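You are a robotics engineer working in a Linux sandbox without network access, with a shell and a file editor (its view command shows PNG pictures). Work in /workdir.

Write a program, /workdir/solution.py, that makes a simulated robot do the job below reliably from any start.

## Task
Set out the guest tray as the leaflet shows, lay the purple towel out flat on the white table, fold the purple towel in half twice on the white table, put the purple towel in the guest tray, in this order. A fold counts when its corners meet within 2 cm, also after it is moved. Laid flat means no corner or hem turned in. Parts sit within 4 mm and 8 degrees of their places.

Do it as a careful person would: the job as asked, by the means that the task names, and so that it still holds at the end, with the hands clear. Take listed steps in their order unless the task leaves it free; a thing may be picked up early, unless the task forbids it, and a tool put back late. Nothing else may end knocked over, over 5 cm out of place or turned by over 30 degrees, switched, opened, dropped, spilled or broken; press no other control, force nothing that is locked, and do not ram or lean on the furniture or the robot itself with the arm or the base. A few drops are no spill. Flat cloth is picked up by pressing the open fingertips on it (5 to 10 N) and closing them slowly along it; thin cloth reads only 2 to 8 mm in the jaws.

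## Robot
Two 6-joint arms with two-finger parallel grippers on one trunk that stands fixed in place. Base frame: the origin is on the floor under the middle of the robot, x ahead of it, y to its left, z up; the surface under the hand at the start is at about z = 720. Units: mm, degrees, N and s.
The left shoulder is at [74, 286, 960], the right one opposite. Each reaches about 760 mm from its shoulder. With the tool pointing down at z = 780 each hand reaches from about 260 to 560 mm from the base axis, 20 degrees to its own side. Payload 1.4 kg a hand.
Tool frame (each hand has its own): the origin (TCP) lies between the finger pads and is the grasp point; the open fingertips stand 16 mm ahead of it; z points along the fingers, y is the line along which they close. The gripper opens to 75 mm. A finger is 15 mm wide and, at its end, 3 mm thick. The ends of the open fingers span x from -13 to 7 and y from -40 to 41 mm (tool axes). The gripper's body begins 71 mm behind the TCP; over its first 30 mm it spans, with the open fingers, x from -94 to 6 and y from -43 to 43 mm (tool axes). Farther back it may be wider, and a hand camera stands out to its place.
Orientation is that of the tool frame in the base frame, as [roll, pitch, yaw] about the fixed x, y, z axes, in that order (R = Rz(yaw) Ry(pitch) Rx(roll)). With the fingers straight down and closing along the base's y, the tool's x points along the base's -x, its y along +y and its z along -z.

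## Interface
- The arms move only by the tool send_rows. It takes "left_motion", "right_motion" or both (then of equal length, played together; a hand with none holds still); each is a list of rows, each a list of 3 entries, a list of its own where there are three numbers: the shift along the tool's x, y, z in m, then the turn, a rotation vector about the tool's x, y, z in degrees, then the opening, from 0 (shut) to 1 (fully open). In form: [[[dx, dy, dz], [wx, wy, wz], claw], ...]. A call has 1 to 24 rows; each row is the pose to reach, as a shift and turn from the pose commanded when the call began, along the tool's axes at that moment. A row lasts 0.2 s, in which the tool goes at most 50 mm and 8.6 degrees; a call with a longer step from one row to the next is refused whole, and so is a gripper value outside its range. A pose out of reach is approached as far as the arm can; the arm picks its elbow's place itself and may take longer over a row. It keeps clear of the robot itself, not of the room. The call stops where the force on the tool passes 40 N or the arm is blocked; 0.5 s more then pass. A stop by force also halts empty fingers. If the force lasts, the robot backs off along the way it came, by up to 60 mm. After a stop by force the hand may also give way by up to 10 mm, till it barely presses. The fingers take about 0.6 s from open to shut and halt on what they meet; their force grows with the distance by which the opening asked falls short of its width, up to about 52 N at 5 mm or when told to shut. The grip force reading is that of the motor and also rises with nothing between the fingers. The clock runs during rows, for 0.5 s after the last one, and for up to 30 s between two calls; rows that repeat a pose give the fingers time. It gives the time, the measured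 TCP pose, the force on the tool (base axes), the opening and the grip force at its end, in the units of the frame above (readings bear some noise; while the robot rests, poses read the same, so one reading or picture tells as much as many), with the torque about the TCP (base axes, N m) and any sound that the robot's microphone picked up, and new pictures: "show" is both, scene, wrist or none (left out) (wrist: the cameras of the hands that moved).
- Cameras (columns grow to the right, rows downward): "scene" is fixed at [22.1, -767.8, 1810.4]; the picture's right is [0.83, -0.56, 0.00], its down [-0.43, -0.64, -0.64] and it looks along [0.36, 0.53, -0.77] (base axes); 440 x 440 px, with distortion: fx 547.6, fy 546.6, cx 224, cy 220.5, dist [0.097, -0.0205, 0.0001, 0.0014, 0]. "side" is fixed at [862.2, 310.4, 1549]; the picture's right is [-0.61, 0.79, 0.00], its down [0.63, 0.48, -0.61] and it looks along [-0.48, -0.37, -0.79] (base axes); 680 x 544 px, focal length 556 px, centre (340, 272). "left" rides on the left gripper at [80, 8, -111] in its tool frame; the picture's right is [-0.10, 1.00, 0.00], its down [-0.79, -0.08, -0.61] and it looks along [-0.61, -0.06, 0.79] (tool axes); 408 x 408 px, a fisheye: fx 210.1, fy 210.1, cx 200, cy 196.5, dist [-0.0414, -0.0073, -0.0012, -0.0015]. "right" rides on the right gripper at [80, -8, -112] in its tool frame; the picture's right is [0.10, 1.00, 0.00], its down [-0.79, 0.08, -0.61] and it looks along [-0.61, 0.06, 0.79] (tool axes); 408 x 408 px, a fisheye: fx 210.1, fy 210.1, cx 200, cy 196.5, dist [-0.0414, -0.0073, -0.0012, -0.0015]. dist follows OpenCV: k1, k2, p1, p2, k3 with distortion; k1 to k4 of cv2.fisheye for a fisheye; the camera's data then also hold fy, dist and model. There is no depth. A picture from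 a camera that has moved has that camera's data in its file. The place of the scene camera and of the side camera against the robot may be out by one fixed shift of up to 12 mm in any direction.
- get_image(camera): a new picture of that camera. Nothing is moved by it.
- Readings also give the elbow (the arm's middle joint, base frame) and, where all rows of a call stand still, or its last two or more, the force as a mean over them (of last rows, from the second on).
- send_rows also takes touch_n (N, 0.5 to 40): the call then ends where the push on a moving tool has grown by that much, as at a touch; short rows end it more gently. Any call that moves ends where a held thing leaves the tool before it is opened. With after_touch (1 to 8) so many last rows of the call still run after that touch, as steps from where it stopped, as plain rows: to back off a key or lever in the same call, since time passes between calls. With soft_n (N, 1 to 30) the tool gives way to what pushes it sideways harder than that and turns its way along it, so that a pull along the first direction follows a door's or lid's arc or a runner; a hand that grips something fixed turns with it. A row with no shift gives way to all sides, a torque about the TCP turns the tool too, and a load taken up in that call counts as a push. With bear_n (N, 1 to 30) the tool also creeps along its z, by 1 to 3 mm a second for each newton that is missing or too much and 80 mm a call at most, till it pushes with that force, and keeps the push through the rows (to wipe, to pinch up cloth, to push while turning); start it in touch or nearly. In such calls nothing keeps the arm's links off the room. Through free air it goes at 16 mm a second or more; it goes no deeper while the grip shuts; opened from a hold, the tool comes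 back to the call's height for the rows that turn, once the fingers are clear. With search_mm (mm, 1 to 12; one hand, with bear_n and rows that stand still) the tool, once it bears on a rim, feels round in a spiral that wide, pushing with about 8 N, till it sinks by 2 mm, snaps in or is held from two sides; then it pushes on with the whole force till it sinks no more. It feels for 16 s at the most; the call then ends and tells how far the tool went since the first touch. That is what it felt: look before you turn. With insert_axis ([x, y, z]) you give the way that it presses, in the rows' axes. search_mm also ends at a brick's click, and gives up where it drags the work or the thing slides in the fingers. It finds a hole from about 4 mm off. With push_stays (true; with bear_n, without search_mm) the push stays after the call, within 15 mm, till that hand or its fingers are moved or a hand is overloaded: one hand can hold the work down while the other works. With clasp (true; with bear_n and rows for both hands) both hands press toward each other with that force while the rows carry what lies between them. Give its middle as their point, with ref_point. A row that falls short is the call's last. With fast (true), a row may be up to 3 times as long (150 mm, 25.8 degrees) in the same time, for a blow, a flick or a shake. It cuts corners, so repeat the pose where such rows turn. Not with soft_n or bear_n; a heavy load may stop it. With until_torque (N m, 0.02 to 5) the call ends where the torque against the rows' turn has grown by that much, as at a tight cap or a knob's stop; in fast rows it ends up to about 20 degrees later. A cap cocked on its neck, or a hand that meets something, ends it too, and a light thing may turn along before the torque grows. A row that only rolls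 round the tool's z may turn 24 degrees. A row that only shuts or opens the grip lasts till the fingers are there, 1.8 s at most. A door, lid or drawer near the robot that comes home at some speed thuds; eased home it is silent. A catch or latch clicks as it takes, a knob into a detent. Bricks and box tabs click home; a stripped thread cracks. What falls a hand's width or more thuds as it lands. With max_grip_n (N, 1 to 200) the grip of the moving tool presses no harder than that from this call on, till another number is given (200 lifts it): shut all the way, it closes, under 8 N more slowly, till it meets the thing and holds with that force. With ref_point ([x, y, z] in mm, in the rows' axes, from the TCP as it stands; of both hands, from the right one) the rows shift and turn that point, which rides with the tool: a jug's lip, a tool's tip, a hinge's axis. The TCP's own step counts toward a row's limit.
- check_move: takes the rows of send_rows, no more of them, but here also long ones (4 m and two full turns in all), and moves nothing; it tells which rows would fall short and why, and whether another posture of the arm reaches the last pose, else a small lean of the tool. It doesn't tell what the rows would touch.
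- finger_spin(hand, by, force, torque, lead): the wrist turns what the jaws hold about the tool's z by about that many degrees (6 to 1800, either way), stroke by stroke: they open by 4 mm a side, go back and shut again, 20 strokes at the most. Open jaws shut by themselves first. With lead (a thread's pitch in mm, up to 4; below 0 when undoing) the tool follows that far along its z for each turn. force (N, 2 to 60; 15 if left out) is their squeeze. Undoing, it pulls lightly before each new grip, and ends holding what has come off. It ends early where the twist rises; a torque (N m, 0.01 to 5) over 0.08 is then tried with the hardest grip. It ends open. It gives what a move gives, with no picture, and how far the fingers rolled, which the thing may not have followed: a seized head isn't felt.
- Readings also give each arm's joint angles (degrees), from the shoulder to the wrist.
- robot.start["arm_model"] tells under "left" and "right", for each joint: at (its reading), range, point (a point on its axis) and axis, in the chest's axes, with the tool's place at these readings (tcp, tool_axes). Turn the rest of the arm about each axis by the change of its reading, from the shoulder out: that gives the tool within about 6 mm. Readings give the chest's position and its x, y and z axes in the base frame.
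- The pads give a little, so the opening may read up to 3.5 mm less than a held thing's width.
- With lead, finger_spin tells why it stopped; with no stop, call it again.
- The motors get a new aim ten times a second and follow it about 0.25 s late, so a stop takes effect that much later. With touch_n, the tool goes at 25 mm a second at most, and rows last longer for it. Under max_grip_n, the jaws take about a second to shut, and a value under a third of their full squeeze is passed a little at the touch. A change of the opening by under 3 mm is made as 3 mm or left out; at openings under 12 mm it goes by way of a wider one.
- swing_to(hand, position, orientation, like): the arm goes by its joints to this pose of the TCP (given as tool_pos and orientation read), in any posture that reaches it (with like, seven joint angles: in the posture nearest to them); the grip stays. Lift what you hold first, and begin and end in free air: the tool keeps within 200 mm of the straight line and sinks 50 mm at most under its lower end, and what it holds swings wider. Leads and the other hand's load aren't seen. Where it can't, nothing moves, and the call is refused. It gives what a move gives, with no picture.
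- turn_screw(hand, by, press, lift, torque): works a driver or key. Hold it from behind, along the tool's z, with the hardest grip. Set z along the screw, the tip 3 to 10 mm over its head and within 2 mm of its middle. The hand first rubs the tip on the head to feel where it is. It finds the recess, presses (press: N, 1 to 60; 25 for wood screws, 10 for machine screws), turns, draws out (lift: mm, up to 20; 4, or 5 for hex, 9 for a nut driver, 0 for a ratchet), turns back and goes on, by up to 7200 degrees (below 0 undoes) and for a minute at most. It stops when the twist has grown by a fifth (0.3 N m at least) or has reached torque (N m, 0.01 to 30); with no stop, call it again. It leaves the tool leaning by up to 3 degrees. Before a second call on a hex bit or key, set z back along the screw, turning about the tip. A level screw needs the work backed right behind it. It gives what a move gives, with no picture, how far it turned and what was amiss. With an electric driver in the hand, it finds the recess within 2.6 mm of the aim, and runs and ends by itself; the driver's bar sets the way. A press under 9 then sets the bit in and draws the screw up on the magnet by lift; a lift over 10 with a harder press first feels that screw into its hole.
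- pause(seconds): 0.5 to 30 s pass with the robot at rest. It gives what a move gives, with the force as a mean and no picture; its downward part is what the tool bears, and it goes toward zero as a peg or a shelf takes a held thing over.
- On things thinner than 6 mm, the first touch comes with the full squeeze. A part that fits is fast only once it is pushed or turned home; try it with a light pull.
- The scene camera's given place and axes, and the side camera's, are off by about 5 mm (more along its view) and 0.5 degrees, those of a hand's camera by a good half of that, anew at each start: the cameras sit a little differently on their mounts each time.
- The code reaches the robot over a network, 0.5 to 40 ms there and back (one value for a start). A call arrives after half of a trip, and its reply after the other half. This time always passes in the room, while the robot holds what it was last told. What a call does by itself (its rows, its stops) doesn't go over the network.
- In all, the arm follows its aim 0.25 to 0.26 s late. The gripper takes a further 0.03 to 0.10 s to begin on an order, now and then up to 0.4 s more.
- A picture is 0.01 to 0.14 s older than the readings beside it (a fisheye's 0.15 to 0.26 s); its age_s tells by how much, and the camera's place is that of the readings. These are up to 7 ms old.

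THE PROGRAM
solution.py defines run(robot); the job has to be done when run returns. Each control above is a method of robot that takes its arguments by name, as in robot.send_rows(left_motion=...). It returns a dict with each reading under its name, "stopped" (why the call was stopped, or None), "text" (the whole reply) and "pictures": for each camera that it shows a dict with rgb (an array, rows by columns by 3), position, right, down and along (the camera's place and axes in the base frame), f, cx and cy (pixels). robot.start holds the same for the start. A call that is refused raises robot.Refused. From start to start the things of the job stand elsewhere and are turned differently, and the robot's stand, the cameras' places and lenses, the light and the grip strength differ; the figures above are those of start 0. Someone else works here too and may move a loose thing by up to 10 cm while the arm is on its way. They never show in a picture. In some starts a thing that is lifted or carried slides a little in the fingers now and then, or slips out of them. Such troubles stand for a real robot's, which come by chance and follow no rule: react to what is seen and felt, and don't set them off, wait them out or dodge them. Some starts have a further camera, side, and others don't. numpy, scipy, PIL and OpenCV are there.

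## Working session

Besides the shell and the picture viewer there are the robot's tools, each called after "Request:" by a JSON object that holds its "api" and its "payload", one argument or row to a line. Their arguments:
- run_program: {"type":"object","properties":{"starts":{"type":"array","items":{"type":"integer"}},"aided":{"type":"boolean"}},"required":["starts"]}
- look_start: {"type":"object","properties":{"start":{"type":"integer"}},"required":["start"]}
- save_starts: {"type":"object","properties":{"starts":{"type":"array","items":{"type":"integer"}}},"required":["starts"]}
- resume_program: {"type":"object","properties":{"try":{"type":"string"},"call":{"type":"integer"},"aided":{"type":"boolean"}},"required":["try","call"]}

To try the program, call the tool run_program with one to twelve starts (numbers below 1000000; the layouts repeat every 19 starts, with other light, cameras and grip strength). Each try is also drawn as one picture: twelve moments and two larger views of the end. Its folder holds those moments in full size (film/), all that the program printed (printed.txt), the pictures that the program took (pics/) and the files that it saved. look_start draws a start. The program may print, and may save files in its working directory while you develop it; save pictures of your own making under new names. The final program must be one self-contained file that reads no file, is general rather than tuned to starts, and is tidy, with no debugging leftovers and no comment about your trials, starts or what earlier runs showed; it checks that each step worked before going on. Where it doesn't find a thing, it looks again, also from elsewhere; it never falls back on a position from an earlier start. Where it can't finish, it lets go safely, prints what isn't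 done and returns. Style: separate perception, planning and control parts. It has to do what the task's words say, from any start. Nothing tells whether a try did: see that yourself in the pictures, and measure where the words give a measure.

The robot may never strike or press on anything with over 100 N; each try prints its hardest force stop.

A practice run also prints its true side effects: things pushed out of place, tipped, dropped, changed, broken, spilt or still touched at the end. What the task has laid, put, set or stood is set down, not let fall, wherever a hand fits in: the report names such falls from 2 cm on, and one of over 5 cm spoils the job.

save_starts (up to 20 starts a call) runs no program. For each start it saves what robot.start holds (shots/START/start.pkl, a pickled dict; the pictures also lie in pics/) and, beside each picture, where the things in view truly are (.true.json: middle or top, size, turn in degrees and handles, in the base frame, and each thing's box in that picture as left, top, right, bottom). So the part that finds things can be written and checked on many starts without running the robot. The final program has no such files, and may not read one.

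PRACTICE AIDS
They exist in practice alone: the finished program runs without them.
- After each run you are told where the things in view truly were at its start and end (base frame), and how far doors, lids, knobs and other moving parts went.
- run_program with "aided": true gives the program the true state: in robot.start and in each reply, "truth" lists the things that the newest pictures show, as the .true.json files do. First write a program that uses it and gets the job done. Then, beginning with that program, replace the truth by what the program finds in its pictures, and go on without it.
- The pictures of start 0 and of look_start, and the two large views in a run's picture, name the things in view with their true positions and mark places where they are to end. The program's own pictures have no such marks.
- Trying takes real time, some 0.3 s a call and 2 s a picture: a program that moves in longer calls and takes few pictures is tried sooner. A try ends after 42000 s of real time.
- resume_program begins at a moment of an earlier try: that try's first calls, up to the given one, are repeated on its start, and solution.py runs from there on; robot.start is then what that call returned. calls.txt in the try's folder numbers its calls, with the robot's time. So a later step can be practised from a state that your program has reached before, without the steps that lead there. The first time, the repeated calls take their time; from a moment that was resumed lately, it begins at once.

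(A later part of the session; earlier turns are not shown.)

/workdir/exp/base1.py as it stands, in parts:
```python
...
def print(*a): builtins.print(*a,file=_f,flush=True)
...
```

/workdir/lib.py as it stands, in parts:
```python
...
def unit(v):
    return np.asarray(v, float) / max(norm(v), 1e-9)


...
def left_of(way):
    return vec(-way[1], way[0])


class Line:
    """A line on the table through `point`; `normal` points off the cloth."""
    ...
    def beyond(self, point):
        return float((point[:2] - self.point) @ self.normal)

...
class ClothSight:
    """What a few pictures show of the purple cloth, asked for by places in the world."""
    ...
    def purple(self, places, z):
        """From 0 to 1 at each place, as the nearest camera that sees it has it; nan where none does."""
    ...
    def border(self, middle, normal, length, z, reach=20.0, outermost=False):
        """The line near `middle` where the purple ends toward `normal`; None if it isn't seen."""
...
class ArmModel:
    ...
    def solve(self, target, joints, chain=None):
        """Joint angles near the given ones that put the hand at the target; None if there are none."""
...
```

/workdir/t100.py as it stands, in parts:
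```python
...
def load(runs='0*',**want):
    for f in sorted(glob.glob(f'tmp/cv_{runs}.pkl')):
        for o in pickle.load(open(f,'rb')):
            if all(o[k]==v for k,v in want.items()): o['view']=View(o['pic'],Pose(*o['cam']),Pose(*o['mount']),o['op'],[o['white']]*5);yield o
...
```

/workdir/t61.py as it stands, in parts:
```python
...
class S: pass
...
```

View /workdir/tmp/m.png

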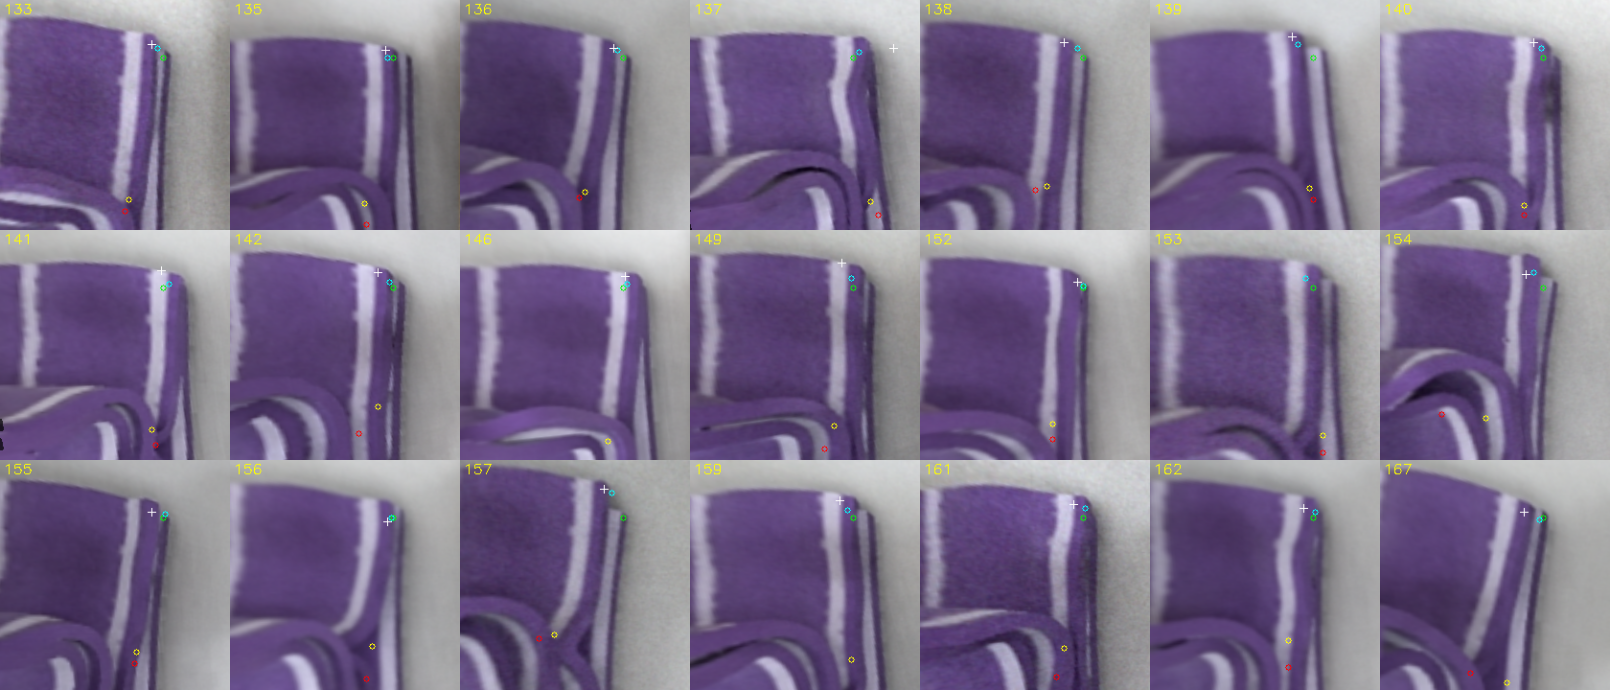

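```bash
cd /workdir && cat > t103.py <<'E'
from t100 import *
import collections
def fit_line(found,middle,normal,length):
    if len(found)<5: return None
    side=left_of(normal);places,shifts=np.array(found).T
    weights=(np.abs(shifts-np.median(shifts))<4+0.1*length)*1.0;design=np.c_[np.ones(len(places)),places]
    for scale in (6.,3.,2.,2.):
        shift,slope=np.linalg.solve(design.T@(design*weights[:,None])+np.diag([1e-6,150.]),design.T@(weights*shifts));weights=1/(1+((shifts-shift-slope*places)/scale)**2)**2
    return None if weights.sum()<3.5 else Line(middle+normal*(shift+.25),normal-slope*side)
def rim(S,middle,normal,length,z,reach,th,step=3.):
    along,offsets=np.arange(-length/2,length/2+1,step),np.arange(-reach,reach+4,.5)
    P=S.purple(middle+along[:,None,None]*left_of(normal)+offsets[None,:,None]*normal,z);found=[]
    for a,p in zip(along,P):
        k=np.flatnonzero(p>th)
        if len(k) and k[-1]<len(p)-5 and not np.isnan(p[k[-1]:k[-1]+5]).any(): found.append((a,offsets[k[-1]]))
    return fit_line(found,middle,normal,length)
R=collections.defaultdict(list);W={}
for o in load(side='right'):
    C=o['C'];key=o['kind'],o['k']
    if key==('corner',0): v=unit((C[1]-C[0])[:2]);W[o['run']]=v,-left_of(v)
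    v,u=W[o['run']];c=(C[0] if o['kind']=='corner' else C[1])[:2];way=-v if o['kind']=='corner' else v;S=ClothSight(o['view']);g=o['guess']
    if key in(('goal',2),('corner',2)): continue
    for th in(.15,.4):
        for ins,ln in((20,30),(30,50)):
            l=rim(S,g-way*ins,u,ln,721,26 if key!=('goal',0) else 40,th);R[key,'u',th,ins].append(-l.beyond(c) if l else np.nan)
    for ins,ln,z in((14,18,729),(22,30,729),(45,66,729)):
        l=S.border(c-u*ins,way,ln,z if key[0]=='goal' else 724,24,True) if ln>20 else rim(S,c-u*ins,way,ln,z if key[0]=='goal' else 724,24,.5,1.5)
        R[key,'v',ins].append(-l.beyond(c) if l else np.nan);R[key,'v12',ins].append(-l.beyond((C[1]+C[2])[:2]/2) if l and key[0]=='goal' else np.nan)
for k,r in R.items():
    r=np.array(r)
    if not np.isnan(r).all(): print(k,len(r),'none',np.isnan(r).sum(),'mean %.1f sd %.1f'%(np.nanmean(r),np.nanstd(r)),np.nanpercentile(r,[0,5,50,95,100]))
E
python t103.py
```

```text
(('corner', 0), 'u', 0.15, 20) 82 none 2 mean -1.2 sd 2.8 [-7.7 -5.5 -1.5  3.4  4. ]
(('corner', 0), 'u', 0.15, 30) 82 none 0 mean -0.3 sd 2.8 [-7.4 -4.6 -0.5  4.2  4.8]
(('corner', 0), 'u', 0.4, 20) 82 none 2 mean -1.8 sd 2.7 [-7.9 -6.1 -2.2  2.6  3.4]
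(('corner', 0), 'u', 0.4, 30) 82 none 0 mean -1.0 sd 2.8 [-7.5 -5.3 -1.3  3.4  4.1]
(('corner', 0), 'v', 14) 82 none 0 mean -0.4 sd 1.4 [-5.1 -2.4 -0.5  1.8  3. ]
(('corner', 0), 'v', 22) 82 none 0 mean 0.2 sd 1.4 [-5.  -1.6  0.   2.7  3.5]
(('corner', 0), 'v', 45) 82 none 0 mean 1.8 sd 1.2 [-1.8  0.2  1.6  4.1  4.9]
(('goal', 0), 'u', 0.15, 20) 82 none 0 mean -3.5 sd 3.2 [-14.3  -8.6  -3.4   1.6   4.1]
(('goal', 0), 'u', 0.15, 30) 82 none 0 mean -3.4 sd 4.0 [-15.3 -10.9  -3.1   2.    3.8]
(('goal', 0), 'u', 0.4, 20) 82 none 0 mean -5.9 sd 4.6 [-16.4 -12.4  -5.5   1.4   8.9]
(('goal', 0), 'u', 0.4, 30) 82 none 0 mean -5.4 sd 5.0 [-17.2 -13.6  -5.4   2.6   6.2]
(('goal', 0), 'v', 14) 82 none 54 mean 4.7 sd 3.9 [-2.8 -2.5  5.  10.  11.7]
(('goal', 0), 'v12', 14) 82 none 54 mean 4.8 sd 2.6 [ 0.4  0.7  4.3  8.8 10.1]
(('goal', 0), 'v', 22) 82 none 3 mean 5.4 sd 3.6 [-4.2 -0.5  5.3 10.5 14.9]
(('goal', 0), 'v12', 22) 82 none 3 mean 4.8 sd 2.5 [-1.4  1.3  4.4  8.3 10.8]
(('goal', 0), 'v', 45) 82 none 0 mean 7.5 sd 4.1 [-3.2 -0.8  7.9 13.4 15.8]
(('goal', 0), 'v12', 45) 82 none 0 mean 6.8 sd 2.6 [-0.3  2.4  6.8 11.4 14.6]
(('goal', 1), 'u', 0.15, 20) 82 none 1 mean 4.0 sd 3.7 [-5.6 -0.9  3.7  9.8 13.2]
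(('goal', 1), 'u', 0.15, 30) 82 none 1 mean 4.7 sd 3.5 [-6.8  0.2  4.7 10.3 13.2]
(('goal', 1), 'u', 0.4, 20) 82 none 0 mean 2.2 sd 4.3 [-10.3  -4.4   1.9   8.8  12.4]
(('goal', 1), 'u', 0.4, 30) 82 none 0 mean 2.9 sd 4.2 [-8.5 -3.3  2.5  9.4 12.5]
(('goal', 1), 'v', 14) 82 none 3 mean 7.5 sd 3.4 [-1.1  2.   7.1 13.4 16.3]
(('goal', 1), 'v12', 14) 82 none 3 mean 6.7 sd 2.2 [ 2.3  3.6  6.4 10.4 13.2]
(('goal', 1), 'v', 22) 82 none 0 mean 7.0 sd 3.2 [-1.6  1.9  6.8 12.3 15. ]
(('goal', 1), 'v12', 22) 82 none 0 mean 6.3 sd 2.1 [ 1.7  3.3  6.  10.  11.6]
(('goal', 1), 'v', 45) 82 none 0 mean 8.3 sd 3.5 [-2.4  1.8  8.5 13.7 16.9]
(('goal', 1), 'v12', 45) 82 none 0 mean 7.6 sd 2.1 [ 0.8  3.8  7.5 10.7 12. ]
(('corner', 1), 'u', 0.15, 20) 3 none 1 mean -1.4 sd 0.7 [-2.1 -2.  -1.4 -0.8 -0.7]
(('corner', 1), 'u', 0.15, 30) 3 none 1 mean 0.0 sd 0.3 [-0.3 -0.3  0.   0.3  0.4]
(('corner', 1), 'u', 0.4, 20) 3 none 1 mean -2.0 sd 0.4 [-2.4 -2.4 -2.  -1.7 -1.6]
(('corner', 1), 'u', 0.4, 30) 3 none 1 mean -0.6 sd 0.2 [-0.7 -0.7 -0.6 -0.4 -0.4]
(('corner', 1), 'v', 14) 3 none 0 mean 0.3 sd 1.0 [-0.4 -0.4 -0.3  1.5  1.7]
(('corner', 1), 'v', 22) 3 none 0 mean 0.2 sd 1.5 [-1.7 -1.5  0.3  1.8  2. ]
(('corner', 1), 'v', 45) 3 none 0 mean 2.3 sd 0.7 [1.3 1.5 2.7 2.9 2.9]
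```

```bash
cd /workdir && ls && wc -l src/*.py
```

```text
build.py
dbg.py
dry.py
dsum.sh
ed.py
exp
lastrun.py
lib.py
pics
pics.py
runs
shots
solution.py
src
start0
t1.py
t10.py
t100.py
t101.py
t102.py
t103.py
t11.py
t12.py
t13.py
t14.py
t15.py
t16.py
t17.py
t18.py
t2.py
t20.py
t21.py
t22.py
t23.py
t24.py
t25.py
t26.py
t27.py
t28.py
t29.py
t3.py
t30.py
t31.py
t32.py
t33.py
t34.py
t35.py
t36.py
t37.py
t38.py
t39.py
t4.py
t40.py
t41.py
t42.py
t43.py
t44.py
t45.py
t46.py
t47.py
t48.py
t49.py
t5.py
t50.py
t51.py
t52.py
t53.py
t54.py
t55.py
t6.py
t60.py
t61.py
t62.py
t63.py
t64.py
t65.py
t66.py
t67.py
t68.py
t69.py
t7.py
t70.py
t71.py
t72.py
t73.py
t74.py
t75.py
t76.py
t77.py
t78.py
t8.py
t80.py
t81.py
t82.py
t83.py
t84.py
t85.py
t86.py
t87.py
t88.py
t89.py
t9.py
t90.py
t91.py
t92.py
t93.py
t94.py
t95.py
t96.py
t97.py
t98.py
t99.py
tmp
tools_mont.py
    94 src/a_geometry.py
    37 src/b_shapes.py
    86 src/b_shapes_parts.py
   182 src/c_camera.py
   100 src/d_tray.py
   226 src/e_parts.py
   146 src/f_towel.py
   118 src/g_kinematics.py
    55 src/h_plan.py
   183 src/i0_part_plan.py
   245 src/i_towel_plan.py
   226 src/j_control.py
    89 src/k_scene.py
   314 src/l_parts.py
   220 src/m_towel.py
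  2321 total
```

```bash
cd /workdir && cat src/m_towel.py
```

```text
# =============================================================================
# The job: the towel
# =============================================================================

PINCH_PRESS = 8.0
PULL_PRESS = 5.0
TOUCH_PRESS = 2.0


class TowelWork:
    def __init__(self, body, scene):
        self.body, self.scene = body, scene
        self.left, self.right = body.left, body.right
        self.place = Workplace(scene.board)

    def park_right(self):
        arm = self.right
        back = arm.pose.p + at_height(unit((arm.model.base - arm.pose.p)[:2]) * 30, 0)
        arm.move(in_reach(arm.model, at_height(back, max(back[2], 870)), arm.pose.yaw - 180),
                 in_reach(arm.model, (330, self.place.board_side - 190, 920), 50.0))

    def survey(self, layers, xs):
        """The towel's outline, seen by the left hand from above these x; once more from higher up if need be."""
        arm, views = self.left, []
        for z, sideways in ((930, 0), (990, 50), (990, -50)):
            for x in sorted(xs, key=lambda x: abs(x - arm.pose.p[0])):
                y = self.place.middle + (30 if layers < 2 else 0) + sideways
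                arm.move(in_reach(arm.model, (x, y, z), 0.0), opening=0, dwell=2)
                views.append(self.scene.look(arm))
            towel = find_towel(ClothSight(*views), TABLE + layers * LAYER, *self.place.bounds)
            if towel is not None:
                trace("survey", towel.corners.astype(int).tolist(), towel.lengths, towel.widths, truth=True)  #dev
                self.sight = ClothSight(*views)
                return towel
        raise Trouble("the towel isn't found")

    def lay_flat(self):
        for _ in range(8):
            towel = self.survey(1, (340, 520))
            pulls = flattening_pulls(towel, self.place)
            if not pulls:
                return towel
            self.draw(next((pull for pull in pulls if pull.room(self.left.model) > 3), pulls[-1]))
        raise Trouble("the towel doesn't lie flat")

    def turn_doubled(self, towel):
        for _ in range(6):
            pull = next_turn(towel, self.place)
            if pull is None:
                return towel
            self.draw(pull, 2)
            towel = self.survey(2, (350, 480))
        raise Trouble("the towel isn't turned for its second fold")

    def draw(self, pull, layers=1, force=PULL_PRESS, opening=FULL_OPENING):
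        arm = self.left
        touch = pull.poses(arm.model, TABLE + 2 * layers)[0]
        arm.move(touch.shifted(UP * 70), touch.shifted(UP * 14), opening=opening)
        self.press({arm: touch}, force)
        z = TABLE + 2 * layers + arm.stand.p[2] - touch.p[2]
        arm.move(*pull.poses(arm.model, z)[1:], stride=20, swing=4, dwell=1)
        trace("drawn", *[(s[0], round(s[1])) for s in (pull.stations[0], pull.stations[-1])], arm.tip, arm.force, "z", round(z))  #dev
        arm.shift(UP * 6, rows=2, press=0)
        arm.shift(UP * 50)

    def press(self, poses, force):
        """Sets the fingertips down lightly at these poses, and then presses with about this force."""
        self.body.move({arm: [pose] for arm, pose in poses.items()}, rows=3, dwell=1, press=TOUCH_PRESS)
        trace("touched", *[(arm.tip, arm.force) for arm in poses])  #dev
        for _ in range(3):
            self.body.move({arm: [at_level(pose, arm.pose.p[2] - 1)] for arm, pose in poses.items()}, rows=2, press=force)
            trace("pressed", *[(arm.tip, arm.force) for arm in poses])  #dev
            if all(abs(arm.force[2] - force) < 2.5 or abs(arm.pose.p[2] - 1 - arm.stand.p[2]) < 1 for arm in poses):
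                return

    def pinch(self, shifts):
        """Shuts the pressed fingertips slowly, while the hands move by {arm: shift}."""
        arms, goals = list(shifts), {arm: [arm.stand.shifted(at_height(shift, 0))] for arm, shift in shifts.items()}
        for _ in range(3):
            rows = max(2, round(max(arm.aim.opening for arm in arms) / 8))
            if not self.body.move(goals, rows=rows, dwell=1, opening=0, press=PINCH_PRESS):
                break
            for arm in arms:
                arm.aim.opening = arm.width
        trace("pinched", *[(arm.tip, arm.force, arm.width) for arm in arms])  #dev
        self.body.shift(arms, UP * 4, rows=2, opening=0, press=0)

    def take_edge(self, fold):
        for end in reversed(fold.ends):
            end.arm.move(fold.pinch_pose(end).shifted(UP * 80), opening=fold.opening)
        self.body.move({end.arm: [fold.pinch_pose(end).shifted(UP * 30)] for end in fold.ends}, dwell=2)
        ends = fold.ends
        for _ in range(3):
            for end in ends if fold.layers < 4 else ():
                lines = ClothSight(end.arm.picture()).corner(end.corner, -fold.inward(end), fold.side(end), fold.top, 22.0, fold.hems)
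                trace("corner", end.corner, lines and lines[0].meet(lines[1]), truth=True)  #dev
                if lines is not None:
                    end.corner = lines[0].meet(lines[1])
            poses = {end.arm: fold.pinch_pose(end) for end in ends}
            self.body.move({arm: [pose.shifted(UP * 10)] for arm, pose in poses.items()}, rows=2)
            self.body.settle({arm: pose.shifted(UP * 10) for arm, pose in poses.items()}, tolerance=2.0, tries=1)
            self.press(poses, PINCH_PRESS)
            for arm in poses:
                if fold.layers == 1 and arm.force[2] > 4:
                    trace("touch", arm.side, round(arm.tip[2], 1), arm.force)  #dev
                    if arm is self.right:
                        fold.ends[0].drift += TUNE["per height"] * np.clip(arm.tip[2] - TABLE - 1.8, -4, 4)
                    arm.learn_touch(TABLE + 1)
            self.pinch({end.arm: fold.inward(end) * fold.follow for end in ends})
            ends = [end for end in ends if end.arm.width < end.least]
            if not ends or _ == 2:
                return
            self.body.shift([end.arm for end in ends], UP * -3, rows=2, press=PULL_PRESS)
            self.spread({end.arm: poses[end.arm] for end in ends}, fold.opening)
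        raise Trouble("the towel's edge isn't in the fingers")

    def spread(self, poses, opening):
        """Undoes a pinch: the fingers open while they press, back to where they stood, and rise."""
        self.body.move({arm: [at_level(pose, arm.stand.p[2])] for arm, pose in poses.items()}, rows=7, dwell=1, opening=opening)
        trace("spread", *[(arm.tip, arm.force) for arm in poses])  #dev
        self.body.shift(list(poses), UP * 7, rows=2, press=0)
        self.body.move({arm: [pose.shifted(UP * 32)] for arm, pose in poses.items()}, dwell=2)

    def find_goals(self, fold, reach):
        sights = {}
        for end in fold.ends:
            sights[end] = ClothSight(end.arm.picture())
            lines = sights[end].corner(end.goal, fold.way, fold.side(end), fold.top, reach, fold.hems)
            trace("goal", end.goal, lines and lines[0].meet(lines[1]), truth=end is fold.ends[-1])  #dev
            if lines is not None:
                end.goal = lines[0].meet(lines[1])
        fold.square_to_goals()
        return sights

    def shortfall(self, fold, end, sight):
        """By how much the edge would stay short of its goal if it were laid down now."""
        ahead = (end.goal - end.arm.tip[:2]) @ fold.way
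        inside = end.goal - fold.side(end) * 45
        loop = sight.edge(inside - fold.way * fold.length / 2, -fold.way, 60.0, fold.top + 3 * fold.layers, 30.0)
        by_loop = loop and 2 * (-loop.beyond(inside) - fold.length / 2 + 4)
        expected = 2 * STRIPE_PITCH + (0.8 * by_loop if loop else 15)
        stripe = fold.layers == 1 and sight.stripe(inside - fold.way * expected, fold.way, 60.0, fold.top + 6, 24.0) or None
        by_stripe = stripe and stripe.beyond(inside) - 2 * STRIPE_PITCH
        trace("short", end.arm.side, "loop", by_loop and round(by_loop, 1), "stripe", by_stripe and round(by_stripe, 1), "tip", round(ahead), round((end.goal - end.arm.tip[:2]) @ fold.side(end)), round(end.arm.tip[2]), "w", end.arm.width)  #dev
        if stripe is None:
            return ahead - end.hover
        return (1 - end.trust) * (ahead - end.hover) + end.trust * (by_stripe - TUNE["stripe", end.flank])

    def fold(self, fold):
        self.take_edge(fold)
        self.body.move(fold.raised(), stride=24, swing=6, dwell=2)
        self.find_goals(fold, 45.0)
        self.body.move({end.arm: fold.arc(end) for end in fold.ends}, stride=22, swing=6, dwell=2)
        for reach in (26.0, 14.0, 14.0):
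            sights = self.find_goals(fold, reach)
            missing = {end: self.shortfall(fold, end, sights[end]) for end in fold.ends}
            short = {end: (end.goal - end.arm.tip[:2]) @ fold.way - np.clip(missing[end], -8, 20) for end in fold.ends}
            if max(missing.values()) < 8 or fold.layers == 2:
                break
            self.body.move({end.arm: [fold.pose(end, short[end] + max(3.0, -missing[end]), fold.hover)] for end in fold.ends}, rows=2, dwell=1)
        if fold.layers == 2:
            short = {end: TUNE["tip", end.flank] + end.onward for end in fold.ends}
        lows = {end.arm: fold.pose(end, short[end] - end.onward, 14.0) for end in fold.ends}
        self.body.move({arm: [pose] for arm, pose in lows.items()}, rows=3, dwell=2)
        trace("low", *[(arm.pose.p - pose.p) for arm, pose in lows.items()])  #dev
        self.body.settle(lows, tolerance=2.0, tries=1)
        trace("low", *[(arm.pose.p - pose.p) for arm, pose in lows.items()])  #dev
        sights = self.find_goals(fold, 12.0)  #dev
        [self.shortfall(fold, end, sights[end]) for end in fold.ends]  #dev
        self.unroll([end.arm for end in fold.ends], fold.way)

    def unroll(self, arms, way):
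        """Opens the fingers with the trailing one at rest, then lets that one sweep the tuck open."""
        self.body.move({arm: [arm.pose.shifted(at_height(way * TUNE["sweep"][0], 4))] for arm in arms}, rows=4, dwell=1, opening=44)
        self.body.move({arm: [arm.pose.shifted(at_height(way * TUNE["sweep"][1], 22)), arm.pose.shifted(at_height(way * TUNE["sweep"][1], 110))]
                        for arm in arms}, stride=20)

    def fold_once(self, towel):
        self.fold(Fold(towel, 1, self.place, self.left, self.right))
        self.park_right()
        return self.survey(2, (430,))

    def fold_again(self, towel):
        self.last = Fold(towel, 2, self.place, self.left, self.right)
        self.fold(self.last)
        self.park_right()
        return self.survey(4, (410,))

    def turn_stack(self, towel):
        for _ in range(6):
            pull = next_stack_turn(towel, self.place)
            if pull is None:
                return towel
            self.draw(pull, 4)
            towel = self.survey(4, (400,))
        raise Trouble("the folded towel isn't turned for the tray")

    def carry(self, towel, bay):
        carry = Carry(towel, self.place, bay, self.left, self.right)
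        self.take_edge(carry)
        self.stage("held")  #dev
        self.body.move(carry.way_over(), stride=22, swing=6, dwell=2)
        self.body.robot.get_image(camera="scene"), self.stage("over")  #dev
        self.body.move(carry.way_down(), stride=14, swing=5, dwell=1)
        self.stage("down")  #dev
        self.press(carry.at_rest(), PULL_PRESS)
        self.spread(carry.at_rest(carry.follow), carry.opening)
        self.body.shift([self.left, self.right], UP * 110)

    def part_hands(self):
        left, right = self.left, self.right
        self.body.move({left: [in_reach(left.model, left.pose.p + vec(0, 140, 30), -90.0, 25.0)],
                        right: [in_reach(right.model, right.pose.p + vec(0, -50, 30), 90.0, 15.0)]})
        left.move(in_reach(left.model, (330, self.place.board_side + 240, 930), 0.0))
        right.move(in_reach(right.model, self.scene.tray.outward((20, 40, 900)), 20.0), dwell=2)
        self.scene.look(right)
    def stage(self, tag):  #dev
        L, R = self.left, self.right; L.picture(); trace(tag, R.tip, R.width, L.tip, L.width, L.force, R.force, truth=True)  #dev
```

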